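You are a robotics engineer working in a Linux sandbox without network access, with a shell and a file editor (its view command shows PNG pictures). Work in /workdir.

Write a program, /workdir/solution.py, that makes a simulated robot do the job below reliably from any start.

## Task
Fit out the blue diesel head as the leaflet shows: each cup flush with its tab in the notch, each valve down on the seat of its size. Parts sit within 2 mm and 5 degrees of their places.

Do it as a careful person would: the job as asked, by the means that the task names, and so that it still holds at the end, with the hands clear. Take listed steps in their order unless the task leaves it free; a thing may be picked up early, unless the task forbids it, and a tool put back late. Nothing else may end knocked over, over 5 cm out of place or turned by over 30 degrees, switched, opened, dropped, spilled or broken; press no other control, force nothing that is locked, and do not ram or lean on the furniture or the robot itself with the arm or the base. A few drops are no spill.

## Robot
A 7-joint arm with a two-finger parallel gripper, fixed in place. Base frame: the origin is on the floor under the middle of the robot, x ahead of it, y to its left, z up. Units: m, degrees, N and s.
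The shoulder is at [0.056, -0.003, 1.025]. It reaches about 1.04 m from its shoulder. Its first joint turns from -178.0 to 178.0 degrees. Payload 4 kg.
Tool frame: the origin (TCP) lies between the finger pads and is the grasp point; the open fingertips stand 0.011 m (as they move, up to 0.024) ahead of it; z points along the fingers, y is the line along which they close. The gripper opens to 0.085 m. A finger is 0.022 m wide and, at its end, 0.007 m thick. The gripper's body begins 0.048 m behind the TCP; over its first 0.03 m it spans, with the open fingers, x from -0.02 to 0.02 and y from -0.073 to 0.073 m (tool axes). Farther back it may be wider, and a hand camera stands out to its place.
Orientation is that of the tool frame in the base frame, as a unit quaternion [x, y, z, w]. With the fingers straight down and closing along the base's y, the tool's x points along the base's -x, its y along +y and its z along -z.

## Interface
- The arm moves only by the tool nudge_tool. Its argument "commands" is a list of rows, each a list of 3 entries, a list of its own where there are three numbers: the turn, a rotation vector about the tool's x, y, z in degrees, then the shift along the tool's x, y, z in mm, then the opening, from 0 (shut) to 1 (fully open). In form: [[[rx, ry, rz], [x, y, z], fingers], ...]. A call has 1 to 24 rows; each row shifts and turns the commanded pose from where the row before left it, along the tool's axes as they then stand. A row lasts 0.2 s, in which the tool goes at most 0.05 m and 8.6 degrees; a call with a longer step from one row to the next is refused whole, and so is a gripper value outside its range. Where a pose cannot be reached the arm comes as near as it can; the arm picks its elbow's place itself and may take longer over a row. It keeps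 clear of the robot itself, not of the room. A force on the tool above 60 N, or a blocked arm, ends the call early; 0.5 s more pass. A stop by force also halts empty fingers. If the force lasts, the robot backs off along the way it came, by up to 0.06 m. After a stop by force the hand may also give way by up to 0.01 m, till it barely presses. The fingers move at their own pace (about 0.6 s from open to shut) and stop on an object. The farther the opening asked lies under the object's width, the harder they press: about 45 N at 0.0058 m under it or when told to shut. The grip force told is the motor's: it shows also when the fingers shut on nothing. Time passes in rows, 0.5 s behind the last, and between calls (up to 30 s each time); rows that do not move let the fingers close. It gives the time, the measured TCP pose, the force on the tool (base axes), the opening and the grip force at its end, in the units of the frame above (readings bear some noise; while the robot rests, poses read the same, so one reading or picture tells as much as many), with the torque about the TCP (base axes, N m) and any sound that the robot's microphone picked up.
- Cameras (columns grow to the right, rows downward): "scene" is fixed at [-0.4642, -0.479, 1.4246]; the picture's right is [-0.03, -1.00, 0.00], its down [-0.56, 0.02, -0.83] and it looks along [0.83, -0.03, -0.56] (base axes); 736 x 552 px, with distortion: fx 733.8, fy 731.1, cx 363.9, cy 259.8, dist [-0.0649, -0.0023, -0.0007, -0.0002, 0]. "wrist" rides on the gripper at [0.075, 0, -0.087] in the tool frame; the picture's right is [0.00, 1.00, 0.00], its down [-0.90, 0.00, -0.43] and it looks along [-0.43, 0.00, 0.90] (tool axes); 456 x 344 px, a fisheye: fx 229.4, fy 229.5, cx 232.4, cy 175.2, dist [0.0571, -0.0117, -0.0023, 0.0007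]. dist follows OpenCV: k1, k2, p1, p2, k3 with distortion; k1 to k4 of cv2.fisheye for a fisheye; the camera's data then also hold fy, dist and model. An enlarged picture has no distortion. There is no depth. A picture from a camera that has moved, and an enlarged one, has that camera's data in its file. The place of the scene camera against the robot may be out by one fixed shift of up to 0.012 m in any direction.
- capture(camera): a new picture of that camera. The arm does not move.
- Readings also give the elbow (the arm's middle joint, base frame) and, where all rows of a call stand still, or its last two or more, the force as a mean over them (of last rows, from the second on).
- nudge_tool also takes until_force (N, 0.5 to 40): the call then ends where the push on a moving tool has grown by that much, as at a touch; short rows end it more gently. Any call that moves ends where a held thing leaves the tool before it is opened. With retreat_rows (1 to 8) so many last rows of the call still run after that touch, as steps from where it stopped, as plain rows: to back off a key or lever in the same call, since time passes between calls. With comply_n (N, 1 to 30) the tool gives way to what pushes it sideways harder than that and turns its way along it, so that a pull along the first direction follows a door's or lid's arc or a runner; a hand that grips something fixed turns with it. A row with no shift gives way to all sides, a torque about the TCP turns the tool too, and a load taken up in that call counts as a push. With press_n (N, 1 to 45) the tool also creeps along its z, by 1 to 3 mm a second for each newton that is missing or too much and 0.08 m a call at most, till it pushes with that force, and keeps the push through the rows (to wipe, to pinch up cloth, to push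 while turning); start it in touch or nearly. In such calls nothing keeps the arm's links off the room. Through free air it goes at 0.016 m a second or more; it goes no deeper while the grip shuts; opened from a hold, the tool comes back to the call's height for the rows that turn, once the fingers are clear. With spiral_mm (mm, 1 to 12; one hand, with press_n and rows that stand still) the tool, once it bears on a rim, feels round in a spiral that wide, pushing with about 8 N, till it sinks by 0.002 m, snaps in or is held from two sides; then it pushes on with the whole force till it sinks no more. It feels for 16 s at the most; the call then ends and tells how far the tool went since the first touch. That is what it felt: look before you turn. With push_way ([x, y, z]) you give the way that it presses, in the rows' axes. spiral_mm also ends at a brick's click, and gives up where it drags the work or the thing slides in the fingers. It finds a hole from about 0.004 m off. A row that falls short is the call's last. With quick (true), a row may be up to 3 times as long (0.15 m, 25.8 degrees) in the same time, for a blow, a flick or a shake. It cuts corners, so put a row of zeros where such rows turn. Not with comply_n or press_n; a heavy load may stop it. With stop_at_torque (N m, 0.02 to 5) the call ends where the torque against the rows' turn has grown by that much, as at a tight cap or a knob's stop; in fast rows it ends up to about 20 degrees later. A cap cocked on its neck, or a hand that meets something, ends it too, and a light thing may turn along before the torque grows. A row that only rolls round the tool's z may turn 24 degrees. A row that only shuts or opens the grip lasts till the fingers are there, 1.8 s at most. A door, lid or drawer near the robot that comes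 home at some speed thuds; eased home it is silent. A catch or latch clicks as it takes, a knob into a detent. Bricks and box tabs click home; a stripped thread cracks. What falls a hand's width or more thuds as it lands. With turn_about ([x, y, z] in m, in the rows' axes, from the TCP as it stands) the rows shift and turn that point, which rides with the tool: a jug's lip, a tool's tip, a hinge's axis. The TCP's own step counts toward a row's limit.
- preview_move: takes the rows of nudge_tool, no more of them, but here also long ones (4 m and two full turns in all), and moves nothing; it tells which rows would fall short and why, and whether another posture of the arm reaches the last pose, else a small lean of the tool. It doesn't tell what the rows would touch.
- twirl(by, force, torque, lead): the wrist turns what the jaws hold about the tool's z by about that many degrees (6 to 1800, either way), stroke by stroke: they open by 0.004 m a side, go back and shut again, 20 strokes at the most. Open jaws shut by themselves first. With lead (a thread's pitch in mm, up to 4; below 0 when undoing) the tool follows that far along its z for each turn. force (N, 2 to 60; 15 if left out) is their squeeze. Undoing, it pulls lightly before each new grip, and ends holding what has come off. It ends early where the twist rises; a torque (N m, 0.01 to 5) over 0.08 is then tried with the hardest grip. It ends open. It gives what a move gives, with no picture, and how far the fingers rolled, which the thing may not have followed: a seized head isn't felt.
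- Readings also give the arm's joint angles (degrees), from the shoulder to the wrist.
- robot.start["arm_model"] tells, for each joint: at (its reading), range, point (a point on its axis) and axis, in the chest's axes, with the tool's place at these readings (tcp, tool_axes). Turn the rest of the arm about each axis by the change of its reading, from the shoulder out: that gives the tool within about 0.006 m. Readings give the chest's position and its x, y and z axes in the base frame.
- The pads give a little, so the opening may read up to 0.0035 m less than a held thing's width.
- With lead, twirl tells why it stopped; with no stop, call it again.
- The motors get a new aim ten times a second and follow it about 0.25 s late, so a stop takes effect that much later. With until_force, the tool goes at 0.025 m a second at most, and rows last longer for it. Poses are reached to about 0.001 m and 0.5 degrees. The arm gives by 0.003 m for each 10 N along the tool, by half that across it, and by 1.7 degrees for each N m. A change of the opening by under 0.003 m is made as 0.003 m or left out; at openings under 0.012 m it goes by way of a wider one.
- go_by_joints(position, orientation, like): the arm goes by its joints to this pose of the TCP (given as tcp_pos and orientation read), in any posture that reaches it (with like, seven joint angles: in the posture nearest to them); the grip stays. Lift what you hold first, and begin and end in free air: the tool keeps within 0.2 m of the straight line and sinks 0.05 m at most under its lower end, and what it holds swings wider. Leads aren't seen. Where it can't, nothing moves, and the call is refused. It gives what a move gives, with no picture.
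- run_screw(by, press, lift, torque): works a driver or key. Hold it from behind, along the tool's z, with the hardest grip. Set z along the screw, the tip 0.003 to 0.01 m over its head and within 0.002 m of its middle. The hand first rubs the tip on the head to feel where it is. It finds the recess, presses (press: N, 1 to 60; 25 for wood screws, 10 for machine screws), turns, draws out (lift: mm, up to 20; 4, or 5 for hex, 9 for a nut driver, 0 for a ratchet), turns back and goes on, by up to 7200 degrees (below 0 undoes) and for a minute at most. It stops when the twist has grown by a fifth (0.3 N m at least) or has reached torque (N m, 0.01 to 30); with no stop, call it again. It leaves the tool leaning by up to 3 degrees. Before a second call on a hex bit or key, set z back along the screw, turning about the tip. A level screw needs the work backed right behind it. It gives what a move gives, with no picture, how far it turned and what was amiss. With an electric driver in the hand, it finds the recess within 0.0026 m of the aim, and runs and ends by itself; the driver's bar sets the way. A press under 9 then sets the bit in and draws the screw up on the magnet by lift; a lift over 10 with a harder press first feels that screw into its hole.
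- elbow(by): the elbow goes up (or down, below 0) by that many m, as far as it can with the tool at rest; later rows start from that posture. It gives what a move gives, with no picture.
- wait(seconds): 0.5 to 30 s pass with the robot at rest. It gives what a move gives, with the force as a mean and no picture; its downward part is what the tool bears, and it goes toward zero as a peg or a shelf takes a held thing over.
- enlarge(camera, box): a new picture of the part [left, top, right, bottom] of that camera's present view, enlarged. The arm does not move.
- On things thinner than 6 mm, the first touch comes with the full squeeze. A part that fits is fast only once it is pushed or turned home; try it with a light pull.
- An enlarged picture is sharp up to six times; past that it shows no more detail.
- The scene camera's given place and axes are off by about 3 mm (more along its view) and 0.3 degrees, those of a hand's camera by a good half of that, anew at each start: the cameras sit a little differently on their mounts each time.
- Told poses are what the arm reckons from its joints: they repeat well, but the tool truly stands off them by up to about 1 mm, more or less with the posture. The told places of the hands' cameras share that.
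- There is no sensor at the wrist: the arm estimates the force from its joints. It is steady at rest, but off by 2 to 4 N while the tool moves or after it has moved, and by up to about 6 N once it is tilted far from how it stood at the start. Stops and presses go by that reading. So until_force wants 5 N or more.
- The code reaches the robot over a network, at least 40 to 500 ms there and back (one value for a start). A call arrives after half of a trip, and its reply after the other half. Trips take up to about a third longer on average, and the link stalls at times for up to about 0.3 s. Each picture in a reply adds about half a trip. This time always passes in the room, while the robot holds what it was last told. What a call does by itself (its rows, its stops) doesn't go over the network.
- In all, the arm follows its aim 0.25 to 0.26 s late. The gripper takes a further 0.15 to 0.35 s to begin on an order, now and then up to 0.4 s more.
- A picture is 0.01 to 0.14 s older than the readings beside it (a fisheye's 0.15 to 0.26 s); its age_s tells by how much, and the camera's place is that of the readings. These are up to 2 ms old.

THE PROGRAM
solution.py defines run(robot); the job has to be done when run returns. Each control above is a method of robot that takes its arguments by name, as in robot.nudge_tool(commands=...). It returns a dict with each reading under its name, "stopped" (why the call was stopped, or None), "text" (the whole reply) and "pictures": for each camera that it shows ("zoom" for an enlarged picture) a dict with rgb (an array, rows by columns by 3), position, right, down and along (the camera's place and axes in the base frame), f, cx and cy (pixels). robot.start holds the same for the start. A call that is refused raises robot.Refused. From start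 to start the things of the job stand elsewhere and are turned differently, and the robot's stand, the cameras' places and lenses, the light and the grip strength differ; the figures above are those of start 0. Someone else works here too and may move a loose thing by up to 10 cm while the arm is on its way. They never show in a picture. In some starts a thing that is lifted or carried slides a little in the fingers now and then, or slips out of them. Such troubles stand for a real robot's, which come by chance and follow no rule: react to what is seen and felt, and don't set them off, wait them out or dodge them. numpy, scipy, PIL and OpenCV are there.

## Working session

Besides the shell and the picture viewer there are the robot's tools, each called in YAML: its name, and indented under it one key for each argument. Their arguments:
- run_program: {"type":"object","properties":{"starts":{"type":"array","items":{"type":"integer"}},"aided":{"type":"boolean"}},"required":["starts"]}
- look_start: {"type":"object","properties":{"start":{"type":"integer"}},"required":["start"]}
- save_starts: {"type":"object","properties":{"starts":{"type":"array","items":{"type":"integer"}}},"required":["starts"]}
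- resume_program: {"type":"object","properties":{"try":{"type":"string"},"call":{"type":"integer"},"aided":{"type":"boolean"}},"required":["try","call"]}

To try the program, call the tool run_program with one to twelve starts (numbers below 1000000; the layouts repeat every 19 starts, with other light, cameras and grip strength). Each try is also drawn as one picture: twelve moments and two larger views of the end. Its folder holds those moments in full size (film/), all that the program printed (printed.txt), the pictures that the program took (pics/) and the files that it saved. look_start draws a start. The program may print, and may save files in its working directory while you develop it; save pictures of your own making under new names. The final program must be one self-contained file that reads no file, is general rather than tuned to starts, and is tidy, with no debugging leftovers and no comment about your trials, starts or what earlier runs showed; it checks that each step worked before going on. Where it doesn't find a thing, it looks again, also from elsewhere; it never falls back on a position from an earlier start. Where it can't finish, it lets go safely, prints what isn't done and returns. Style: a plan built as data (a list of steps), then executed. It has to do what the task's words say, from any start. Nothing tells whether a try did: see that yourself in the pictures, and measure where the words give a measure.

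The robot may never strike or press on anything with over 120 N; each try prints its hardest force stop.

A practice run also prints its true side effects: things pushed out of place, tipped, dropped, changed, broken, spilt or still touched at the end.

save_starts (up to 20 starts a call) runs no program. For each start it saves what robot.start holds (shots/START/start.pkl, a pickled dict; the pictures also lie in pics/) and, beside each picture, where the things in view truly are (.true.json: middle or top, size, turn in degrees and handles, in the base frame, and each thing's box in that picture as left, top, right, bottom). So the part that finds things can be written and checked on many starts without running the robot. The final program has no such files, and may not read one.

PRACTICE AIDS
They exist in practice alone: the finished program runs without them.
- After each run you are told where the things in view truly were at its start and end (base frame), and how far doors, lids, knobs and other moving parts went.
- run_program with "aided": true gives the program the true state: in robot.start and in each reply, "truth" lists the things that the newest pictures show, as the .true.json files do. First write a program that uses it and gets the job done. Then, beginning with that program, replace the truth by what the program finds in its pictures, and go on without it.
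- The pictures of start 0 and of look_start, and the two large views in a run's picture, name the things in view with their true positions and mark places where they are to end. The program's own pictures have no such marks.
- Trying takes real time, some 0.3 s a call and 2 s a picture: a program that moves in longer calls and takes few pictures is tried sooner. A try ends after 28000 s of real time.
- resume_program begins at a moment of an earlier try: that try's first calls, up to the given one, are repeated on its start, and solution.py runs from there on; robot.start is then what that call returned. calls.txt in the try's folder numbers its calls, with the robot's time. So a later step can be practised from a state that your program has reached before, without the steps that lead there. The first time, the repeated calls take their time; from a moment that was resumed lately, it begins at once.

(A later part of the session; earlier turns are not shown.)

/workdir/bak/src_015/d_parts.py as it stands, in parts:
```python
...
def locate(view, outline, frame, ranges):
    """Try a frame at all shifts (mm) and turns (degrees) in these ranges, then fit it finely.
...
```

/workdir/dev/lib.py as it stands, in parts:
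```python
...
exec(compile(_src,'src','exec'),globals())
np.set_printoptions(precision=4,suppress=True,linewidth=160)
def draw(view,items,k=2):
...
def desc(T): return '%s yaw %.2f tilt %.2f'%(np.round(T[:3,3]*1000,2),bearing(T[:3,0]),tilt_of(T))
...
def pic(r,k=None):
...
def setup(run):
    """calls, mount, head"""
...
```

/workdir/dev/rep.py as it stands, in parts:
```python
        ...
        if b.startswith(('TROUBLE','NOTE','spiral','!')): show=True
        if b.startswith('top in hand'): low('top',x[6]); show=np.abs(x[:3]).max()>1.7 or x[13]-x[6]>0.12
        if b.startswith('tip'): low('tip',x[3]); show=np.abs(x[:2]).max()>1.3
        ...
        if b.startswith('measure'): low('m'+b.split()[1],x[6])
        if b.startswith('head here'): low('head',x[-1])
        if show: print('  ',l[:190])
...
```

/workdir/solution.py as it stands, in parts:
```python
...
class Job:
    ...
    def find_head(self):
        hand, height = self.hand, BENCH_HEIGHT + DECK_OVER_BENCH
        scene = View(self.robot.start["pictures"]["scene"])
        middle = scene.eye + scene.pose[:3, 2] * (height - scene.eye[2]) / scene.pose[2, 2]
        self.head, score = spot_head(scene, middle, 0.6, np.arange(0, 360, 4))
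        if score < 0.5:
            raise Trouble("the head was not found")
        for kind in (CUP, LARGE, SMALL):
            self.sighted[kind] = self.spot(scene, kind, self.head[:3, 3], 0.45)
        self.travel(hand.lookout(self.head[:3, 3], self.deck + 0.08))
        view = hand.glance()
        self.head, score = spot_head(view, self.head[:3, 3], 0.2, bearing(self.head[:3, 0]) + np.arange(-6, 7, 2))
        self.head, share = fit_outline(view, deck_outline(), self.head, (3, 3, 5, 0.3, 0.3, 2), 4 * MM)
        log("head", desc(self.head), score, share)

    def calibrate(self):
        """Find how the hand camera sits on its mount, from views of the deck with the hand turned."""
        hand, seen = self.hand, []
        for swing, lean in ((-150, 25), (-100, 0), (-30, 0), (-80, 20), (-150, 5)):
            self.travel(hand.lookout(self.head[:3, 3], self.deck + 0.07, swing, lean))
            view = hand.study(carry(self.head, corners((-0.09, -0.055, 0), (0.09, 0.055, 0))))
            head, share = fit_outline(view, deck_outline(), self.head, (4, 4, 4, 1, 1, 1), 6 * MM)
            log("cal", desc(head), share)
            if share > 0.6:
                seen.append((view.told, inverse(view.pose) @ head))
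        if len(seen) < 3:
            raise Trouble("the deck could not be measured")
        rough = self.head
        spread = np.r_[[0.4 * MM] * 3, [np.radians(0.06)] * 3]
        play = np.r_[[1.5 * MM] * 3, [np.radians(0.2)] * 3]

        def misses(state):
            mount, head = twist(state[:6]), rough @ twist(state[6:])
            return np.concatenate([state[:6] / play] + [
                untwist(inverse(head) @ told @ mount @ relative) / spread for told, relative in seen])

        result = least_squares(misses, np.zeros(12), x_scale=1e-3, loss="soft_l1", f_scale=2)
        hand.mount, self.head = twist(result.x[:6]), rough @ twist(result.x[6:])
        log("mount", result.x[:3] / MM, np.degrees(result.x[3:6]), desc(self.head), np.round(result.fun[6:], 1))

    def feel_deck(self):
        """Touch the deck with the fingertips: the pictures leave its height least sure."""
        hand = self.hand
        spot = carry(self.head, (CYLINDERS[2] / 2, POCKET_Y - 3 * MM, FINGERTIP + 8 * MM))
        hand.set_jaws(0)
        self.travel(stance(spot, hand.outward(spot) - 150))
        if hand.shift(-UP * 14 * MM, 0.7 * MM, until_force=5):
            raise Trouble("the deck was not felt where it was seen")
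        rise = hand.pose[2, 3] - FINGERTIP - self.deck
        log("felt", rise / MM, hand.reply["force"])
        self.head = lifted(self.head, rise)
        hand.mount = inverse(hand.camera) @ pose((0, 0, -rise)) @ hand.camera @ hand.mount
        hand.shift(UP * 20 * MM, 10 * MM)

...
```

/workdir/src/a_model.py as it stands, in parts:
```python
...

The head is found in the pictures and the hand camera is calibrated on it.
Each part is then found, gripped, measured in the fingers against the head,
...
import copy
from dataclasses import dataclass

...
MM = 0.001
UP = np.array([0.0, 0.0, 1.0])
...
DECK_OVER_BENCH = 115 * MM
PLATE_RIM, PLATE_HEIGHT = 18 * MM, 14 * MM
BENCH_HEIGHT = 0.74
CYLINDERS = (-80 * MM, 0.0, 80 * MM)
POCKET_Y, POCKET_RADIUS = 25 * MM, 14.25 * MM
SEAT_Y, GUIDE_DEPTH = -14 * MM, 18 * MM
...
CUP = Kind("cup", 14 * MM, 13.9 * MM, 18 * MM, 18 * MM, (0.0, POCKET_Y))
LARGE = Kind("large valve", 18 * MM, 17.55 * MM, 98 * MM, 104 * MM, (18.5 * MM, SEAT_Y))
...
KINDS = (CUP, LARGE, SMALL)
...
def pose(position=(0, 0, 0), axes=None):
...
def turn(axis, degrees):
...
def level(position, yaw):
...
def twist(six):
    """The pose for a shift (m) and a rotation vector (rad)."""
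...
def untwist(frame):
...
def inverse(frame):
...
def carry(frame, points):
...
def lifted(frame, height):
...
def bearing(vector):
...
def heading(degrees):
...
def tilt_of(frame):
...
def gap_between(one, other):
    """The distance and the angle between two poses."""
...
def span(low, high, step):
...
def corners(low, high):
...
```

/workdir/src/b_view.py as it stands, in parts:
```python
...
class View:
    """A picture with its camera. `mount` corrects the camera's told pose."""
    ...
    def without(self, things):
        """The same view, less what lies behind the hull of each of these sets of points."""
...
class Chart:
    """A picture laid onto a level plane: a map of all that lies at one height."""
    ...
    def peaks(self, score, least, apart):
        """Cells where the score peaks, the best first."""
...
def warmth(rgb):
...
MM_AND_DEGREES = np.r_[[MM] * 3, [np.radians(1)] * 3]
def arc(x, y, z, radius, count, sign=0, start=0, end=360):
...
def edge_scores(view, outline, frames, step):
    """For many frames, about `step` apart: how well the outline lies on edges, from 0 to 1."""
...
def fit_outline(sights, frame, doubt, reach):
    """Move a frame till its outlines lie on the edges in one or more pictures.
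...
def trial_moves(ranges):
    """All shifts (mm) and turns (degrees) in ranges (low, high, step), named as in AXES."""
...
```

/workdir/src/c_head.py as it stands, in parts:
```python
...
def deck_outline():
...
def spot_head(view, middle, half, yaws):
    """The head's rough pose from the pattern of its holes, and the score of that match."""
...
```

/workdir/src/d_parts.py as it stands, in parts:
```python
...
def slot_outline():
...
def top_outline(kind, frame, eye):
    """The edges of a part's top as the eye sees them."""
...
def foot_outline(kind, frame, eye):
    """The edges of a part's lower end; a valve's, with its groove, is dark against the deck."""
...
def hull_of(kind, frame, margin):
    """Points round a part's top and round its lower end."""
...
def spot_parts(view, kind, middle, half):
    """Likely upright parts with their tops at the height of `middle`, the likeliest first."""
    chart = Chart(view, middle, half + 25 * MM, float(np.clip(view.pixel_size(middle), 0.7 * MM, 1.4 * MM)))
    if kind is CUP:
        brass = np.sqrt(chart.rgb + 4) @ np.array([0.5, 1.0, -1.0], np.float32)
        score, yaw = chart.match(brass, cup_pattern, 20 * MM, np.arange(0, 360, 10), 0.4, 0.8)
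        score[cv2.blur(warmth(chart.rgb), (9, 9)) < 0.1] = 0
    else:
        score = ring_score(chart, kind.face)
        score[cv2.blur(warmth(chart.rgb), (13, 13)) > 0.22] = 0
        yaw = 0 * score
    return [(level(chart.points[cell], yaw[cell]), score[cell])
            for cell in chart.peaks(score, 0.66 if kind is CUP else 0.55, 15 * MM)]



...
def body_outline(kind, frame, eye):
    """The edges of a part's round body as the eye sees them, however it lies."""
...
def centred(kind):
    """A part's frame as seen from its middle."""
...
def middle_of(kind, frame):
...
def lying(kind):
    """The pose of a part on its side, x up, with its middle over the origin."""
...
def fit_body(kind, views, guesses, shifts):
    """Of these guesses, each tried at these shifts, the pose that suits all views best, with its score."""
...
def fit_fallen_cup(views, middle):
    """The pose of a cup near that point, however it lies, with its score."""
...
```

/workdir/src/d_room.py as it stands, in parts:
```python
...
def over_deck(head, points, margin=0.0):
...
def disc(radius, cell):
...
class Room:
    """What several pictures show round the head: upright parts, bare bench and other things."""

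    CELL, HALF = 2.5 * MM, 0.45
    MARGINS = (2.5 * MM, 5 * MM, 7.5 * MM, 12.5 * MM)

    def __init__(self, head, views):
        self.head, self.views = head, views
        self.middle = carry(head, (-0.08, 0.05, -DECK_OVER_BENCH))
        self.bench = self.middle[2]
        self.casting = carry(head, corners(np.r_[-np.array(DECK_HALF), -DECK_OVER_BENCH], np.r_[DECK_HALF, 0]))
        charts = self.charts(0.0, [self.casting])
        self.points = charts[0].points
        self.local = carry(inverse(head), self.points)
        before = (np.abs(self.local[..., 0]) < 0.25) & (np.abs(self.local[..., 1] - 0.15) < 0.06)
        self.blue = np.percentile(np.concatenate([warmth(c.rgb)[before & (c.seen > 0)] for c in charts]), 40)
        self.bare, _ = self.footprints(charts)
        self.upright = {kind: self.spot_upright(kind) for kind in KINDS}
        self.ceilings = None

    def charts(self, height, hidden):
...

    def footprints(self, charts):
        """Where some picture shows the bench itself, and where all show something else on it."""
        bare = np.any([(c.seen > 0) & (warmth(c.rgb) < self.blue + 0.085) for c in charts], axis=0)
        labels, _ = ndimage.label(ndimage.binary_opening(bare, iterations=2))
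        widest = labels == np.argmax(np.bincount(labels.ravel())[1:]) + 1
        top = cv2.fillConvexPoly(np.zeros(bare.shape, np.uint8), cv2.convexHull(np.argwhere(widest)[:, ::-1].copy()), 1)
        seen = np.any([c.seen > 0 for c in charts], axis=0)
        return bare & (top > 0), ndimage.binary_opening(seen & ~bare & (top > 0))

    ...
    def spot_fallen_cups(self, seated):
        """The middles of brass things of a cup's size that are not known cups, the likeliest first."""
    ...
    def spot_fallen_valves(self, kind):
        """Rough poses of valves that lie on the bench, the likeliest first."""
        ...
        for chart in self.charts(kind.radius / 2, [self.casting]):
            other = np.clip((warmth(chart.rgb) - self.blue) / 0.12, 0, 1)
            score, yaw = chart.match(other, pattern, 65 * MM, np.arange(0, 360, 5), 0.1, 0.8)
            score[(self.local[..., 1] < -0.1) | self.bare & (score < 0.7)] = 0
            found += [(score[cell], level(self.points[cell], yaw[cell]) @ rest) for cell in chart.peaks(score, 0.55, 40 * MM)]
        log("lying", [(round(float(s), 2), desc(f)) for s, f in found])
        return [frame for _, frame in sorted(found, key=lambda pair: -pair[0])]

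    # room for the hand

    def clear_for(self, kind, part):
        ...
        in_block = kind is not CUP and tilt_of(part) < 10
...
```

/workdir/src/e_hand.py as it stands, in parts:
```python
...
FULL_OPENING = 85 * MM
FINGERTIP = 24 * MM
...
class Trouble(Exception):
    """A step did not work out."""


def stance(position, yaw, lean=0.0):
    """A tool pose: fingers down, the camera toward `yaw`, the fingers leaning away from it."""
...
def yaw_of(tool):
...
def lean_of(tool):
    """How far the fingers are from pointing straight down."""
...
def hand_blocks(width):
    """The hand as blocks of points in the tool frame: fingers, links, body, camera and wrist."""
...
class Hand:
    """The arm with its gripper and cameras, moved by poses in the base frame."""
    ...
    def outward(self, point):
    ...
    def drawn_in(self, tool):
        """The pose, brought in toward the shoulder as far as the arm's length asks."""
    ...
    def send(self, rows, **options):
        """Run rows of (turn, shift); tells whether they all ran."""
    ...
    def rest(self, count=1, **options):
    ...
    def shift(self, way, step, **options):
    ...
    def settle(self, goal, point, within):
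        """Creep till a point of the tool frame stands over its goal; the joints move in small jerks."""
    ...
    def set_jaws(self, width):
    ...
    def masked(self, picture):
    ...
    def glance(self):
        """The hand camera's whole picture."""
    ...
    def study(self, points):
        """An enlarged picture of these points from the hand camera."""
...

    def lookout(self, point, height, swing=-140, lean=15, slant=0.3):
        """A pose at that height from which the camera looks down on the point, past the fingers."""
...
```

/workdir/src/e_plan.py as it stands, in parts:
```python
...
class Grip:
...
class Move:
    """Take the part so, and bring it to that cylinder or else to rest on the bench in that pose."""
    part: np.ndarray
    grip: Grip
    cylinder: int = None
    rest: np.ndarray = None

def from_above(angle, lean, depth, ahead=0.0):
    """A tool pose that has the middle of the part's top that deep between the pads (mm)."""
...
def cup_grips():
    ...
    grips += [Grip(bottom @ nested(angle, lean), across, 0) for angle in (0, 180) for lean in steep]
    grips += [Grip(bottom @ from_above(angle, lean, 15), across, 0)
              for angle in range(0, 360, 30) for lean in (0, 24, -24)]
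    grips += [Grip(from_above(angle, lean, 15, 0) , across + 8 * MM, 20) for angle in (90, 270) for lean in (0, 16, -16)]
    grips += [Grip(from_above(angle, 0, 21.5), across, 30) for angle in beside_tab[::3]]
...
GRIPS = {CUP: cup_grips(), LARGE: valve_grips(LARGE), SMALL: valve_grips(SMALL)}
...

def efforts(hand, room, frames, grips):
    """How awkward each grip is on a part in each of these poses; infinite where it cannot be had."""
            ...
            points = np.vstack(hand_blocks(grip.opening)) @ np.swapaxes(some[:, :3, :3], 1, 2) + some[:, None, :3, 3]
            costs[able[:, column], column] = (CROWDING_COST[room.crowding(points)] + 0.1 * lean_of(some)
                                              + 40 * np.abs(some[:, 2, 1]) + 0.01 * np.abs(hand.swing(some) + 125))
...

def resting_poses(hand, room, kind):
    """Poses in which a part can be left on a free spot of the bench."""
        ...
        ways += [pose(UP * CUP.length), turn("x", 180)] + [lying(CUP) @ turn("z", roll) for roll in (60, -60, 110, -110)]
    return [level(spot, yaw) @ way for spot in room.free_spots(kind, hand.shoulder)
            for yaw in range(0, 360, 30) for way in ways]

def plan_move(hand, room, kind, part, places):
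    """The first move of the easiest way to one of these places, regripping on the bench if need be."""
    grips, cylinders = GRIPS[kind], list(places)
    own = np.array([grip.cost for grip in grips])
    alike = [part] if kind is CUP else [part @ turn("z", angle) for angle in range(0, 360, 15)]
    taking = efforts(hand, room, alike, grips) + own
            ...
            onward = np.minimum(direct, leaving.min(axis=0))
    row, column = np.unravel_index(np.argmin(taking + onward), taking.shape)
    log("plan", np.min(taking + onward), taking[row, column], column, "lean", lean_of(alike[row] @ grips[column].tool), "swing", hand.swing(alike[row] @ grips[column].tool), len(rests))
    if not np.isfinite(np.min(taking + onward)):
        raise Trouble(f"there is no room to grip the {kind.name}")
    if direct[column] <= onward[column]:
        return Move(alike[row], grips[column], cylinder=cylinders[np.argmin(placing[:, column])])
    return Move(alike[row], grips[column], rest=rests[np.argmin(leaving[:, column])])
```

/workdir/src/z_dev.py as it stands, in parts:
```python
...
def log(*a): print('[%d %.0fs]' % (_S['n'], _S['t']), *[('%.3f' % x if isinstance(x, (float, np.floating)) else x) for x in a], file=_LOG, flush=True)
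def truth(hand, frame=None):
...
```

```bash
cd /workdir && python3 - <<'E'
p='src/d_room.py'; s=open(p).read()
a=s.index('    # room for the hand')
s=s[:a].rstrip()+'''


class Space:
    """How high the hand has to stay everywhere to take one part, and where it could leave it."""

    MARGINS = (2.5 * MM, 5 * MM, 7.5 * MM, 12.5 * MM)

    def __init__(self, room, kind, part):
        self.room, self.kind = room, kind
        middle = middle_of(kind, part)
        others = [(other, frame) for other in KINDS for frame in room.upright[other]
                  if np.linalg.norm(middle_of(other, frame) - middle) > 18 * MM]
        known = [(kind, part)] + [pair for pair in others if pair[0] is CUP]
        _, taken = room.footprints(room.charts(0.0, [room.casting] + [hull_of(*pair, 5 * MM) for pair in known]))
        in_block = kind is not CUP and tilt_of(part) < 10
        heights = taken * (BLOCK_HEIGHT + 5 * MM if in_block else LARGE.stands + 3 * MM)
        heights[taken & over_deck(room.head, room.points, PLATE_RIM + 6 * MM)] = PLATE_HEIGHT
        heights[over_deck(room.head, room.points, PLATE_RIM)] = PLATE_HEIGHT
        for other, frame in others:
            near = room.distances(frame[:3, 3]) < other.radius + 1 * MM
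            heights[near] = np.maximum(heights[near], other.stands + 2 * MM)
        leaflet = np.clip(2.5 * (-0.09 - room.local[..., 1]), 0, 0.3)
        heights = np.maximum(heights, leaflet)
        heights[over_deck(room.head, room.points, 2 * MM)] = DECK_OVER_BENCH
        self.ceilings = [room.bench + cv2.dilate(heights, disc(margin, room.CELL)) for margin in self.MARGINS]
        clear = (room.bare | (room.distances(middle) < kind.length / 2 + 15 * MM)) & (heights == 0)
        self.open = ndimage.distance_transform_edt(clear) * room.CELL

    def crowding(self, points):
        """For each set of points: within how many of the MARGINS it comes to something."""
        cells = self.room.cells(points)
        return sum(np.any(points[..., 2] < ceiling[cells] + 1 * MM, axis=-1).astype(int) for ceiling in self.ceilings)

    def free_spots(self, shoulder):
        """A few places on the bench with room all round, near the robot."""
        room, need = self.room, self.kind.length / 2 + 20 * MM
        merit = np.minimum(self.open, need + 50 * MM) - 0.3 * room.distances(shoulder)
        merit[self.open < need] = -np.inf
        spots = []
        while len(spots) < 4 and np.isfinite(merit.max()):
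            spots.append(room.points[np.unravel_index(np.argmax(merit), merit.shape)])
            merit[room.distances(spots[-1]) < 50 * MM] = -np.inf
        return spots
'''
s=s.replace('''    MARGINS = (2.5 * MM, 5 * MM, 7.5 * MM, 12.5 * MM)

    def __init__(self, head, views):''','''
    def __init__(self, head, views):''')
s=s.replace('''        self.ceilings = None
''','')
s=s.replace('''    def footprints(self, charts):''','''    def distances(self, point):
        return np.linalg.norm(self.points[..., :2] - point[:2], axis=-1)

    def footprints(self, charts):''')
open(p,'w').write(s)

p='src/a_model.py'; s=open(p).read()
s=s.replace('BENCH_HEIGHT = 0.74\n','BENCH_HEIGHT, BLOCK_HEIGHT = 0.74, 40 * MM\n')
open(p,'w').write(s)

p='src/e_plan.py'; s=open(p).read()
s=s.replace('''    part: np.ndarray
    grip: Grip
''','''    part: np.ndarray
    grip: Grip
    cost: float
''')
s=s.replace('def efforts(hand, room, frames, grips)','def efforts(hand, space, frames, grips)').replace('room.crowding','space.crowding')
s=s.replace('def resting_poses(hand, room, kind):','def resting_poses(hand, space, kind):').replace('room.free_spots(kind, hand.shoulder)','space.free_spots(hand.shoulder)')
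s=s.replace('def plan_move(hand, room, kind, part, places):','def plan_move(hand, space, kind, part, places):').replace('(hand, room,','(hand, space,')
s=s.replace('from_above(angle, lean, 15, 0) ,','from_above(angle, lean, 15),')
a=s.index('    row, column = np.unravel')
s=s[:a]+'''    row, column = np.unravel_index(np.argmin(taking + onward), taking.shape)
    cost = taking[row, column] + onward[column]
    log("plan", desc(part), "cost", cost, taking[row, column], "grip", column, "lean", lean_of(alike[row] @ grips[column].tool), "swing", hand.swing(alike[row] @ grips[column].tool), len(rests))
    if direct[column] <= onward[column]:
        return Move(alike[row], grips[column], cost, cylinder=cylinders[np.argmin(placing[:, column])])
    return Move(alike[row], grips[column], cost, rest=rests[np.argmin(leaving[:, column])])
'''
s=s.replace('''regripping on the bench if need be."""''','''regripping on the bench if need be.

    Its cost is infinite where there is no way.
    """''')
open(p,'w').write(s)

p='src/e_hand.py'; s=open(p).read()
a=s.index('    def lookout')
s=s[:a]+'''    def lookout(self, point, height, swing=-145, lean=15, slant=(0.3, 0.0)):
        """A pose at that height from which the camera looks down on the point, past the fingers.

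        `slant` sets the camera off from over the point: ahead and aside, for each unit of its height.
        """
        tool = stance((0, 0, height), self.outward(point) + swing, lean)
        eye = carry(tool, self.camera[:3, 3])
        over = carry(level(point, yaw_of(tool)), np.r_[slant, 0] * (eye[2] - point[2]))
        return self.drawn_in(pose((over - eye) * (1, 1, 0)) @ tool)
'''
open(p,'w').write(s)

p='src/d_parts.py'; s=open(p).read()
s=s.replace('chart.peaks(score, 0.66 if kind is CUP else 0.55, 15 * MM)','chart.peaks(score, 0.76 if kind is CUP else 0.6, 15 * MM)')
open(p,'w').write(s)
E
cat > src/f_job.py <<'E'

# ---------------------------------------------------------------- the job

# Points of the head's frame to look down on: first the usual ones, then others.
SURVEYS = (((0.12, 0.13), (-0.04, 0.15), (-0.2, 0.1)),
           ((0.2, 0.03), (0.06, 0.2), (-0.12, 0.2), (-0.28, 0.02), (-0.02, 0.05)))
FLUSH, ALIGNED = 1.2 * MM, 3.0


class Job:
    def __init__(self, robot):
        self.robot = robot
        self.hand = Hand(robot)
        self.head = None
        self.room = None
        self.free = {kind: list(range(len(CYLINDERS))) for kind in KINDS}
        self.held = None    # the pose, in the tool frame, of the part that the hand carries
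        self.misled = []    # points at which a part was sighted but not found

    @property
    def deck(self):
        return self.head[2, 3]

    def place_of(self, kind, cylinder, head):
        return head @ level((CYLINDERS[cylinder] + kind.place[0], kind.place[1], 0), 90)

    def travel(self, goal, carried=None):
        self.hand.travel(goal, self.deck + 60 * MM + (carried.length - 20 * MM if carried else 0))

    # ------------------------------------------------ the head

    def sight_head(self):
        """Rough poses of the head with their scores: from the scene camera, then from the hand."""
        hand, height = self.hand, BENCH_HEIGHT + DECK_OVER_BENCH
        scene = View(self.robot.start["pictures"]["scene"])
        middle = scene.eye + scene.pose[:3, 2] * (height - scene.eye[2]) / scene.pose[2, 2]
        yield spot_head(scene, middle, 0.6, np.arange(0, 360, 4))
        for aside in (0, -35, 35, -70, 70):
            point = np.r_[hand.shoulder[:2], height] + 0.6 * heading(hand.outward(middle) + aside)
            hand.travel(hand.lookout(point, height + 0.25), height + 0.25)
            yield spot_head(hand.glance(), point, 0.4, np.arange(0, 360, 4))
            yield spot_head(View(self.robot.capture(camera="scene")["pictures"]["scene"]),
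                            middle, 0.6, np.arange(0, 360, 4))

    def find_head(self):
        hand = self.hand
        for rough, score in self.sight_head():
            log("rough head", desc(rough), score)
            if score > 0.5:
                self.head = rough
                self.travel(hand.lookout(rough[:3, 3], self.deck + 0.08, -140))
                view = hand.glance()
                rough, _ = spot_head(view, rough[:3, 3], 0.2, bearing(rough[:3, 0]) + span(-6, 6, 2))
                self.head, share = fit_outline([(view, deck_outline())], rough, (3, 3, 5, 0.3, 0.3, 2), 4 * MM)
                log("head", desc(self.head), share)
                if share > 0.6:
                    return
        raise Trouble("the head was not found")

    def calibrate(self):
        """Find how the hand camera sits on its mount, from views of the deck with the hand turned."""
        hand, seen = self.hand, []
        for swing, lean in ((-150, 25), (-100, 0), (-30, 0), (-80, 20), (-150, 5)):
            self.travel(hand.lookout(self.head[:3, 3], self.deck + 0.07, swing, lean))
            view = hand.study(carry(self.head, corners((-0.09, -0.055, 0), (0.09, 0.055, 0))))
            head, share = fit_outline([(view, deck_outline())], self.head, (4, 4, 4, 1, 1, 1), 6 * MM)
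            log("cal", desc(head), share)
            if share > 0.6:
                seen.append((view.told, inverse(view.pose) @ head))
        if len(seen) < 3:
            raise Trouble("the deck could not be measured")
        rough = self.head
        spread = np.repeat((0.4, 0.06), 3) * MM_AND_DEGREES
        play = np.repeat((1.5, 0.2), 3) * MM_AND_DEGREES

        def misses(state):
            mount, head = twist(state[:6]), rough @ twist(state[6:])
            return np.concatenate([state[:6] / play] + [
                untwist(inverse(head) @ told @ mount @ relative) / spread for told, relative in seen])

        result = least_squares(misses, np.zeros(12), x_scale=1e-3, loss="soft_l1", f_scale=2)
        hand.mount, self.head = twist(result.x[:6]), rough @ twist(result.x[6:])
        log("mount", result.x[:3] / MM, np.degrees(result.x[3:6]), desc(self.head), np.round(result.fun[6:], 1))

    def feel_deck(self):
        """Touch the deck with the fingertips: the pictures leave its height least sure."""
        hand = self.hand
        spot = carry(self.head, (CYLINDERS[2] / 2, POCKET_Y - 3 * MM, FINGERTIP + 8 * MM))
        hand.set_jaws(0)
        for _ in range(3):
            self.travel(stance(spot, hand.outward(spot) - 150))
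            touched = not hand.shift(-UP * 14 * MM, 0.7 * MM, until_force=5)
            rise = hand.pose[2, 3] - FINGERTIP - self.deck
            log("felt", rise / MM, hand.reply["force"], touched)
            hand.shift(UP * 20 * MM, 10 * MM)
            if touched and abs(rise) < 3 * MM:
                self.head = lifted(self.head, rise)
                hand.mount = inverse(hand.camera) @ pose((0, 0, -rise)) @ hand.camera @ hand.mount
                return
        raise Trouble("the deck was not felt where it was seen")

    def look_at_cylinder(self, cylinder, hidden=()):
        """The head's pose in a picture of one cylinder, so that the arm's own errors drop out."""
        view = self.hand.study(carry(self.head, corners((-0.06, -0.052, 0), (0.06, 0.06, 0))
                                     + (CYLINDERS[cylinder], 0, 0)))
        head, share = fit_outline([(view.without(hidden), deck_outline())], self.head,
                                  (1.5, 1.5, 0.3, 0.1, 0.1, 0.2), 2.5 * MM)
        log("head here", (head[:3, 3] - self.head[:3, 3]) / MM, desc(head), share)
        return head if share > 0.5 else self.head

    # ------------------------------------------------ finding a part

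    def survey(self, points):
        views = []
        for x, y in points:
            self.travel(self.hand.lookout(carry(self.head, (x, y, -0.08)), self.deck + 0.1))
            views.append(self.hand.glance())
        self.room = Room(self.head, views)

    def examine(self, kind, guess):
        """The pose of a part that may lie in any way, from three sides; None if it is not there."""
        hand, middle, views = self.hand, middle_of(kind, guess), []
        hidden = [] if middle[2] > self.deck - 10 * MM else [self.room.casting]
        for lean, slant in ((0, (-0.1, 0.5)), (20, (0.55, 0)), (0, (-0.1, -0.5))):
            self.travel(hand.lookout(middle, self.deck + 0.08, lean=lean, slant=slant))
            self.room.views.append(hand.glance())
            views.append(hand.study(hull_of(kind, guess, 18 * MM)).without(hidden))
        if kind is CUP:
            part, score = fit_fallen_cup(views, middle)
        else:
            guesses = [level(middle, yaw) @ pose(-middle) @ guess for yaw in span(-6, 6, 2)]
            part, score = fit_body(kind, views, guesses, dict(x=(-8, 8, 2), y=(-8, 8, 2), z=(-2, 8, 2)))
        log("examined", kind.name, desc(part), "middle", middle_of(kind, part) / MM, "x", part[:3, 0], score, truth(hand, part))
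        if score < 0.5:
            self.misled.append(middle)
            return None
        return part

    def believable(self, kind, guess):
        return all(np.linalg.norm(middle_of(kind, guess) - point) > 15 * MM for point in self.misled)

    def fallen(self, kind):
        """The parts of a kind that are not upright on the bench or in the block, one by one."""
        if kind is CUP:
            seated = [self.place_of(CUP, c, self.head) for c in range(len(CYLINDERS)) if c not in self.free[CUP]]
            guesses = [pose(middle) @ centred(CUP) for middle in self.room.spot_fallen_cups(seated)]
        else:
            guesses = self.room.spot_fallen_valves(kind)
        for guess in guesses[:4]:
            part = self.examine(kind, guess) if self.believable(kind, guess) else None
            if part is not None:
                yield part

    def plan(self, kind, part):
        places = {c: self.place_of(kind, c, self.head) for c in self.free[kind]}
        return plan_move(self.hand, Space(self.room, kind, part), kind, part, places)

    def choose_move(self, kind):
        """Look round and choose what to do next; a fallen part comes first."""
        for points in SURVEYS:
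            self.survey(points)
            missing = len(self.free[kind])
            upright = [part for part in self.room.upright[kind] if self.believable(kind, part)][:missing]
            for part in self.fallen(kind) if len(upright) < missing else ():
                move = self.plan(kind, part)
                if np.isfinite(move.cost):
                    return move
            moves = sorted((self.plan(kind, part) for part in upright), key=lambda move: move.cost)
            if moves and np.isfinite(moves[0].cost):
                return moves[0]
            self.misled.clear()
        raise Missing(f"no {kind.name} was found that the hand can take")

    def measure(self, kind, guess):
        """The exact pose of a part that is near the guess and lies as the guess does, or None."""
        if tilt_of(guess) > 6:
            view = self.hand.study(hull_of(kind, guess, 14 * MM))
            part, score = locate(view, body_outline(kind, guess, view.eye), guess,
                                 dict(x=(-4, 4, 0.5), y=(-4, 4, 0.5)), pose(guess[:3, 3]))
            log("measure fallen", kind.name, (part[:3, 3] - guess[:3, 3]) / MM, score)
            return part if score > 0.45 else None
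        view = self.hand.study(carry(guess, arc(0, 0, 0, 32 * MM, 8)[:, :3]))
        ranges = dict(x=(-2, 2, 0.4), y=(-2, 2, 0.4), **(dict(rz=(-9, 9, 3)) if kind is CUP else {}))
        for rough, _ in spot_parts(view, kind, guess[:3, 3], 12 * MM)[:2]:
            part, score = locate(view, top_outline(kind, rough, view.eye), rough, ranges)
            log("measure", kind.name, desc(part), _, score, (part[:3, 3] - guess[:3, 3]) / MM, truth(self.hand, part))
            if score > (0.8 if kind is CUP else 0.55) and np.linalg.norm(part[:3, 3] - guess[:3, 3]) < 20 * MM:
                return level(part[:3, 3], bearing((part if kind is CUP else guess)[:3, 0]))
        return None

    # ------------------------------------------------ taking it

    def approach(self, kind, move):
        """Hover over the part and look at it again; gives the move as it now has to be made."""
        for _ in range(3):
            self.hand.opening = move.grip.opening / FULL_OPENING
            self.travel(lifted(move.part @ move.grip.tool, 35 * MM))
            part = self.measure(kind, move.part)
            if part is None and kind is CUP and self.brass_at(middle_of(kind, move.part)):
                part = self.examine(kind, move.part)
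            elif part is not None and np.all(np.less(gap_between(part, move.part), (5 * MM, 10))):
                return replace(move, part=part)
            if part is None:
                self.misled.append(middle_of(kind, move.part))
                break
            move = self.plan(kind, part)
            if not np.isfinite(move.cost):
                break
        raise Trouble("it is not where it was seen")

    def brass_at(self, point):
        chart = Chart(self.hand.glance(), point, 10 * MM, 1 * MM)
        return np.median(warmth(chart.rgb)) > self.room.blue + 0.18

    def pick(self, kind, move):
        """Grip the part and lift it clear."""
        hand, goal = self.hand, move.part @ move.grip.tool
        hand.move(lifted(goal, 20 * MM))
        if not hand.move(goal, 3 * MM, until_force=7):
            log("! touched", (hand.pose[2, 3] - goal[2, 3]) / MM, hand.reply["force"])
            if hand.pose[2, 3] > goal[2, 3] + 3 * MM:
                raise Trouble("the fingers met something beside it")
            goal = lifted(goal, hand.pose[2, 3] - goal[2, 3] + 1 * MM)
        hand.settle(goal, inverse(move.grip.tool)[:3, 3], 0.7 * MM)
        hand.set_jaws(0)
        if abs(hand.width - move.grip.width + 1 * MM) > (3 if move.grip.final else 8) * MM or hand.width < 3 * MM:
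            raise Trouble("it is not between the fingers")
        held = inverse(hand.pose) @ move.part
        if move.cylinder is not None and tilt_of(move.part) < 6:
            turns = dict(rz=(-6, 6, 2)) if kind is CUP else {}
            held = self.top_in_hand(kind, held, x=(-3, 3, 0.3), y=(-3, 3, 0.3), **turns)
        log("gripped", hand.width, hand.reply["force"], held[:3, 3] / MM, (hand.pose @ held)[:3, 3] / MM, truth(hand))
        if not hand.shift(UP * (20 * MM if kind is CUP else 45 * MM), 6 * MM):
            raise Trouble("it did not come up with the fingers")
        self.held = held

    def top_in_hand(self, kind, held, **ranges):
        """The held part's pose in the tool frame, from its top; the ranges go along the hand's heading."""
        hand = self.hand
        around = hull_of(kind, hand.pose @ held, 9 * MM)
        view = hand.study(around if kind is CUP else np.vstack([around[:12], around[:12] - UP * 14 * MM]))
        view.free = view.whole
        frame = hand.pose @ held
        square = frame @ turn("z", yaw_of(hand.pose) - bearing(frame[:3, 0]))
        outline = top_outline(kind, frame, view.eye)
        if kind is CUP:
            outline = np.vstack([outline, foot_outline(kind, frame, view.eye)])
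        outline = outline[np.abs(carry(inverse(square) @ frame, outline[:, :3])[:, 1]) < kind.radius - 1.5 * MM]
        found, score = locate(view, outline, frame, ranges, square)
        log("top in hand", untwist(inverse(square) @ found @ inverse(frame) @ square) / MM_AND_DEGREES, score)
        if kind is CUP and "z" in ranges:
            ranges = dict(x=(-3, 3, 0.5), y=(0, 0, 0.3), z=(-3, 3, 0.5), rx=(0, 0, 0.5), ry=(-5, 5, 1), rz=(0, 0, 1))
            found, score = locate(view, outline, found, ranges, found @ inverse(frame) @ square)
            log("free in hand", untwist(inverse(square) @ found @ inverse(frame) @ square) / MM_AND_DEGREES, score)
        if score < 0.4:
            raise Trouble("it is not seen between the fingers")
        return inverse(hand.pose) @ found

    def tip_in_hand(self, kind, held):
        """The held valve's pose in the tool frame, from where its tip shows against the deck."""
        hand = self.hand
        view = hand.study(hull_of(kind, hand.pose @ held, 14 * MM)[12:])
        frame = hand.pose @ held
        found, score = locate(view, foot_outline(kind, frame, view.eye), frame,
                              dict(rx=(-6, 6, 0.17), ry=(-6, 6, 0.17)))
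        log("tip", np.degrees(untwist(inverse(frame) @ found)[3:]), score)
        if score < 0.6:
            raise Trouble("its stem is not seen")
        return inverse(hand.pose) @ found

    def release(self, width):
        self.hand.set_jaws(width + 1 * MM)
        self.hand.set_jaws(width + 10 * MM)
        self.held = None
        self.hand.shift(UP * 40 * MM, 10 * MM)

    def set_down(self, kind, rest):
        """Leave the held part on the bench in that pose."""
        hand = self.hand
        self.travel(lifted(rest @ inverse(self.held), 16 * MM), kind)
        hand.shift(-UP * 20 * MM, 1.2 * MM, until_force=7)
        log("set down", desc(hand.pose @ self.held), "for", desc(rest), hand.reply["force"], hand.width, truth(hand))
        self.release(hand.width + 2 * MM)
        log("left", truth(hand, rest))

    def let_go(self, kind):
        """Empty the hand safely and draw it back."""
        hand = self.hand
        if self.held is not None and hand.width > 3 * MM:
            hand.shift(UP * max(self.deck + 40 * MM + kind.length - hand.pose[2, 3], 0), 10 * MM)
            part = hand.pose @ self.held
            space = Space(self.room, kind, part)
            rests = resting_poses(hand, space, kind)
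            costs = efforts(hand, space, rests, [Grip(inverse(self.held), hand.width, 0)]) if rests else [np.inf]
            if not np.isfinite(np.min(costs)):
                raise Missing(f"there is no room to put the {kind.name} down; the hand keeps it")
            self.set_down(kind, rests[np.argmin(costs)])
        else:
            self.held = None
            hand.set_jaws(max(hand.opening * FULL_OPENING, hand.width + 10 * MM))
            hand.shift(UP * 20 * MM, 10 * MM)

    # ------------------------------------------------ setting it in

    def tool_for(self, kind, place):
        """The tool pose that brings the held part to that place; a valve may be turned any way."""
        if kind is not CUP:
            upright = level(place[:3, 3], 0) @ inverse(self.held)
            place = level(place[:3, 3], self.hand.outward(place[:3, 3]) - 148 - yaw_of(upright))
        return place @ inverse(self.held)

    def line_up(self, kind, cylinder):
        """Measure the part in the fingers, where it may have slid; gives its place as seen from over it."""
        hand, place = self.hand, self.place_of(kind, cylinder, self.head)
        if kind is CUP:
            self.travel(lifted(self.tool_for(kind, place), kind.length + 14 * MM), kind)
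            self.held = self.top_in_hand(kind, self.held, y=(-1.5, 1.5, 0.3), z=(-11, 4, 0.3), rz=(-2, 2, 2))
        else:
            plain = self.head @ level((CYLINDERS[cylinder] + np.sign(kind.place[0]) * 36 * MM, 28 * MM, 0), 90)
            self.travel(lifted(self.tool_for(kind, plain), kind.length + 28 * MM), kind)
            self.held = self.top_in_hand(kind, self.held, y=(-1.5, 1.5, 0.3), z=(-19, 4, 0.3))
            hand.move(lifted(self.tool_for(kind, plain), kind.length + 14 * MM), 10 * MM)
            self.held = self.tip_in_hand(kind, self.held)
            hand.move(lifted(self.tool_for(kind, place), kind.length + 8 * MM), 10 * MM)
        log("in hand", self.held[:3, 3] / MM, desc(hand.pose @ self.held), truth(hand))
        return self.place_of(kind, cylinder, self.look_at_cylinder(cylinder, [hull_of(kind, hand.pose @ self.held, 2 * MM)]))

    def enter(self, kind, place):
        """Lower the part's foot into its bore; tells whether it went in."""
        hand, home = self.hand, self.tool_for(kind, place)
        mouth, aim, enough = (0.0, 6 * MM, 3.5 * MM) if kind is CUP else (-GUIDE_DEPTH, 9 * MM, 6 * MM)
        foot = carry(self.held, -UP * kind.length)

        def depth():
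            return place[2, 3] + mouth - carry(hand.pose, foot)[2]

        hand.move(lifted(home, kind.length + mouth + 3 * MM), 8 * MM)
        hand.settle(lifted(home, kind.length + mouth + 2 * MM), foot, 0.4 * MM)
        hand.shift(-UP * (aim - depth()), 0.7 * MM, until_force=6)
        log("first", depth() > enough, depth() / MM, hand.reply["force"], (carry(hand.pose, foot) - place[:3, 3]) / MM, truth(hand))
        if depth() < enough and kind is CUP:
            hand.rest(4, press_n=8, spiral_mm=3, push_way=[float(v) for v in -hand.pose[2, :3]])
            log("spiral", depth() / MM, hand.reply["force"], (carry(hand.pose, foot) - place[:3, 3]) / MM, hand.reply["stopped"])
        if hand.width < 3 * MM:
            raise Trouble("it has slipped out of the fingers")
        return depth() > enough

    def insert(self, kind, cylinder):
        hand = self.hand
        for _ in range(4):
            if self.enter(kind, self.line_up(kind, cylinder)):
                lowest = carry(hand.pose, np.vstack(hand_blocks(hand.width)))[:, 2].min()
                if lowest > self.deck + 2 * MM:
                    hand.shift(UP * (self.deck + 1 * MM - lowest), 3 * MM, until_force=8)
                log("down", (lowest - self.deck) / MM, (carry(hand.pose, self.held[:3, 3])[2] - self.deck) / MM, hand.reply["force"], truth(hand))
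                self.release(2 * kind.radius)
                return
            hand.shift(UP * (30 * MM), 6 * MM)
        raise Trouble("it does not go in")

    def check(self, kind, cylinder):
        """How high the part stands over its place and how far it is turned; None if it is not there."""
        hand = self.hand
        self.travel(hand.lookout(carry(self.head, (CYLINDERS[cylinder], 0, 0)), self.deck + 0.06, lean=20, slant=(0.7, 0)))
        place = self.place_of(kind, cylinder, self.look_at_cylinder(cylinder))
        view = hand.study(hull_of(kind, place, 10 * MM)[:12])
        outline = top_outline(kind, place, view.eye) if kind is CUP else arc(0, 0, 0, kind.face, 80)
        frame, score = locate(view, outline, place, dict(
            x=(0, 0, 0.1), y=(0, 0, 0.1), z=(-1, 16, 0.3), **(dict(rz=(-30, 30, 2)) if kind is CUP else {})))
        off = untwist(inverse(place) @ frame)
        inner = edge_scores(view, slot_outline(), [frame], 0.3 * MM)[0] if kind is CUP else edge_scores(
            view, arc(0, 0, -4 * MM, kind.radius - 4 * MM, 40, 1), place @ trial_moves(dict(z=(-2, 2, 0.4))), 0.5 * MM).max()
        log("check", kind.name, cylinder, off[:3] / MM, np.degrees(off[5]), score, inner, truth(hand, place))
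        if score < 0.45 or (inner < 0.5 if kind is CUP else inner > 0.45):
            return None
        return off[2], np.degrees(off[5])

    def press(self, kind, cylinder, height, angle):
        """Press on the part with the shut fingertips and turn them by that angle."""
        hand, spot = self.hand, self.place_of(kind, cylinder, self.head)[:3, 3]
        hand.opening = 0.0
        over = stance(spot + UP * (FINGERTIP + height + 4 * MM), hand.outward(spot) - 140)
        self.travel(over)
        hand.settle(over, np.array([0, 0, FINGERTIP]), 0.5 * MM)
        hand.shift(-UP * (height + 8 * MM), 1 * MM, until_force=6)
        log("press", hand.reply["force"], (hand.pose[2, 3] - FINGERTIP - self.deck) / MM, truth(hand), yaw_of(hand.pose))
        still = np.zeros(3)
        hand.send([((0, 0, -angle / 6), still)] * 6 + [(still, still)] * 2, press_n=8)
        log("turned", angle, hand.reply["force"], truth(hand), yaw_of(hand.pose))

    def seat(self, kind, cylinder):
        """Check a place, and press and turn its part till it sits right; tells whether it does."""
        slip, before = 3.5, None
        for presses in range(8):
            found = self.check(kind, cylinder)
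            if found is None:
                return False
            height, angle = found
            if height < FLUSH and abs(angle) < ALIGNED + 0.2 * presses:
                return True
            if before is not None:
                slip = slip + 2 if angle * before > 0 else slip / 2
            before = angle
            self.press(kind, cylinder, height, -angle - slip * np.sign(angle))
        return False

    # ------------------------------------------------ steps of the plan

    def fit(self, kind):
        """Bring one more part of this kind to a free place in the head."""
        self.misled.clear()
        for _ in range(12):
            cylinder = None
            try:
                move = self.approach(kind, self.choose_move(kind))
                self.pick(kind, move)
                cylinder = move.cylinder
                if cylinder is None:
                    self.set_down(kind, move.rest)
                else:
                    self.insert(kind, cylinder)
            except Trouble as trouble:
                log("TROUBLE", trouble)
                print(f"{kind.name}: {trouble}; trying again")
                self.let_go(kind)
            if cylinder is not None and self.seat(kind, cylinder):
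                self.free[kind].remove(cylinder)
                return
        raise Trouble(f"the {kind.name} could not be fitted")

    def inspect(self):
        wrong = [f"the {kind.name} of cylinder {cylinder + 1}" for cylinder in range(len(CYLINDERS))
                 for kind in KINDS if not self.seat(kind, cylinder)]
        if wrong:
            raise Trouble("not seated: " + ", ".join(wrong))

    def withdraw(self):
        self.hand.shift(UP * 0.08, 20 * MM)


PLAN = [
    ("find the head", Job.find_head, ()),
    ("calibrate the hand camera", Job.calibrate, ()),
    ("feel the height of the deck", Job.feel_deck, ()),
    *[(f"fit {kind.name} {number}", Job.fit, (kind,)) for kind in KINDS for number in (1, 2, 3)],
    ("check all nine places", Job.inspect, ()),
]


def run(robot):
    job = Job(robot)
    for index, (name, action, arguments) in enumerate(PLAN):
        try:
            action(job, *arguments)
        except (Trouble, Missing, robot.Refused) as trouble:
            print(f"Stopped at '{name}': {trouble}.")
            print("Not done: " + "; ".join(step[0] for step in PLAN[index:]) + ".")
            break
    else:
        print("All cups and valves are fitted.")
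    job.withdraw()
E
python3 - <<'E'
p='/workdir/src/e_hand.py'; s=open(p).read()
s=s.replace('''    """A step did not work out."""
''','''    """Something did not work out; another try may."""


class Missing(Exception):
    """Something that the job needs cannot be had."""
''')
open(p,'w').write(s)
p='/workdir/src/a_model.py'; s=open(p).read()
s=s.replace('from dataclasses import dataclass','from dataclasses import dataclass, replace')
open(p,'w').write(s)
p='/workdir/dev/lib.py'; s=open(p).read()
s=s.replace("np.set_printoptions(","def log(*a): print(*[('%.3f' % x if isinstance(x, (float, np.floating)) else x) for x in a])\ndef truth(*a): return ''\nnp.set_printoptions(",1)
open(p,'w').write(s)
E
dev/build.sh; cd dev; cat > t41.py <<'E'
from lib import *
C,mount,head=setup(sys.argv[1])
class R: start=dict(C[0][2],pictures={k:pic(C[0][2],k) for k in ('scene','wrist')})
hand=Hand(R); hand.mount=mount
views=[]
for n in map(int,sys.argv[2:]):
    hand.width=toolwidth=[c[2]['width'] for c in C[:n] if 'width' in c[2]][-1]
    views.append(hand.masked(pic(C[n][2])))
t=time.time(); room=Room(head,views); print('room',time.time()-t)
print(room.spot_fallen_cups([]))
for kind in KINDS:
    for part in room.upright[kind]:
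        t=time.time(); sp=Space(room,kind,part); t1=time.time()
        m=plan_move(hand,sp,kind,part,{c:head@level((CYLINDERS[c]+kind.place[0],kind.place[1],0),90) for c in range(3)}); print('   ',m.cylinder,t1-t,time.time()-t1)
print(len(GRIPS[CUP]),len(np.vstack(hand_blocks(0.04))))
for way in (turn('x',180),lying(CUP),lying(CUP)@turn('z',100)):
    part=level(np.r_[room.upright[CUP][0][:2,3],room.bench],40)@way
    t=time.time(); sp=Space(room,CUP,part); m=plan_move(hand,sp,CUP,part,{c:head@level((CYLINDERS[c],POCKET_Y,0),90) for c in range(3)}); print('   ',desc(m.rest),time.time()-t)
im=np.dstack([room.bare*120,np.clip((sp.ceilings[0]-room.bench)*2000,0,255),np.clip(sp.open*2500,0,255)]).astype(np.uint8)
cv2.imwrite('/workdir/pics/a.jpg',cv2.resize(im[::-1],None,fx=2,fy=2))
E
grep -n capture ../runs/014_start17/calls.txt | head -8 | tr '\n' ' '; python3 t41.py 014_start17 18 30 33
```

```text
1539 solution.py
2:2 12.1 s capture 18:18 47.7 s capture 30:30 71.4 s capture 31:31 72.2 s capture 33:33 75.0 s capture 59:59 122.0 s capture 62:62 126.9 s capture 63:63 127.6 s capture upright cup [ 198.86 -565.96  758.5 ] yaw 170.00 tilt 0.00 0.957
upright cup [ 187.6  -764.17  758.5 ] yaw 130.00 tilt 0.00 0.933
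upright large valve [ 268.98 -441.64  844.5 ] yaw 0.00 tilt 0.00 0.909
upright large valve [ 344.73 -451.64  844.5 ] yaw 0.00 tilt 0.00 0.886
upright small valve [ 301.14 -483.8   844.5 ] yaw 0.00 tilt 0.00 0.899
upright small valve [ 312.57 -409.49  844.5 ] yaw 0.00 tilt 0.00 0.615
room 8.920043706893921
brass [(0.72, [-0.09, -1.005, 0.751]), (0.79, [-0.057, -0.783, 0.751]), (0.72, [0.3, -0.283, 0.751]), (0.58, [-0.195, -0.8, 0.751]), (0.68, [0.253, -0.33, 0.751]), (0.6, [0.515, -0.318, 0.751]), (0.54, [-0.052, -0.908, 0.751]), (0.58, [0.02, -0.833, 0.751]), (0.59, [0.373, -0.355, 0.751]), (0.45, [-0.012, -0.97, 0.751]), (0.55, [0.43, -0.383, 0.751]), (0.49, [0.065, -0.875, 0.751]), (0.59, [0.288, -0.508, 0.751]), (0.53, [0.095, -0.595, 0.751]), (0.54, [0.245, -0.448, 0.751]), (0.43, [0.653, -0.453, 0.751]), (0.43, [0.09, -0.918, 0.751]), (0.37, [0.65, -0.29, 0.751]), (0.49, [0.403, -0.423, 0.751]), (0.39, [0.563, -0.298, 0.751]), (0.36, [-0.08, -0.82, 0.751]), (0.4, [0.565, -0.37, 0.751]), (0.39, [0.495, -0.38, 0.751]), (0.42, [0.303, -0.403, 0.751]), (0.29, [0.653, -0.393, 0.751]), (0.4, [0.353, -0.46, 0.751])]
[array([-0.0572, -0.7826,  0.7515]), array([-0.0897, -1.0051,  0.7515]), array([ 0.3003, -0.2826,  0.7515]), array([ 0.2528, -0.3301,  0.7515]), array([ 0.5153, -0.3176,  0.7515]), array([ 0.2878, -0.5076,  0.7515]), array([ 0.3728, -0.3551,  0.7515]), array([ 0.0203, -0.8326,  0.7515]), array([-0.1947, -0.8001,  0.7515]), array([ 0.4303, -0.3826,  0.7515]), array([-0.0522, -0.9076,  0.7515]), array([ 0.2453, -0.4476,  0.7515]), array([ 0.0953, -0.5951,  0.7515]), array([ 0.0653, -0.8751,  0.7515]), array([ 0.4028, -0.4226,  0.7515]), array([-0.0122, -0.9701,  0.7515]), array([ 0.6528, -0.4526,  0.7515]), array([ 0.0903, -0.9176,  0.7515]), array([ 0.3028, -0.4026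,  0.7515]), array([ 0.3528, -0.4601,  0.7515]), array([ 0.5653, -0.3701,  0.7515]), array([ 0.4953, -0.3801,  0.7515]), array([ 0.5628, -0.2976,  0.7515]), array([ 0.6503, -0.2901,  0.7515]), array([-0.0797, -0.8201,  0.7515]), array([ 0.6528, -0.3926,  0.7515])]
plan [ 198.86 -565.96  758.5 ] yaw 170.00 tilt 0.00 cost 2.294 1.254 grip 59 lean 8.000 swing -109.588 0
    0 0.09552788734436035 0.27730798721313477
plan [ 187.6  -764.17  758.5 ] yaw 130.00 tilt 0.00 cost 67.541 64.222 grip 116 lean 32.000 swing -100.793 0
    2 0.10054230690002441 0.16555309295654297
plan [ 268.98 -441.64  844.5 ] yaw 0.00 tilt 0.00 cost 8.663 8.663 grip 0 lean 20.000 swing 41.338 0
    0 0.09720087051391602 0.010002851486206055
plan [ 344.73 -451.64  844.5 ] yaw 0.00 tilt 0.00 cost 7.031 7.031 grip 0 lean 20.000 swing -128.085 0
    0 0.10861444473266602 0.00991201400756836
plan [ 301.14 -483.8   844.5 ] yaw 0.00 tilt 0.00 cost 18.659 18.659 grip 2 lean 20.000 swing 40.898 0
    0 0.10649776458740234 0.007887125015258789
plan [ 312.57 -409.49  844.5 ] yaw 0.00 tilt 0.00 cost 7.864 7.864 grip 0 lean 20.000 swing -38.624 0
    0 0.08780026435852051 0.007187843322753906
597 421
plan [ 198.86 -565.96  740.5 ] yaw 40.00 tilt 180.00 cost 270.992 2.616 grip 412 lean 24.000 swing -146.613 336
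    [ 150.28 -517.63  740.5 ] yaw 150.00 tilt 180.00 1.1897468566894531
plan [ 191.96 -571.75  754.5 ] yaw 40.00 tilt 90.00 cost inf inf grip 0 lean 115.386 swing 142.239 336
    [  82.78 -680.13  758.5 ] yaw -30.00 tilt 0.00 1.1082706451416016
plan [ 191.96 -571.75  754.5 ] yaw 130.00 tilt 90.00 cost inf inf grip 0 lean 103.433 swing 128.705 336
    [  82.78 -680.13  758.5 ] yaw -30.00 tilt 0.00 0.9770147800445557
```

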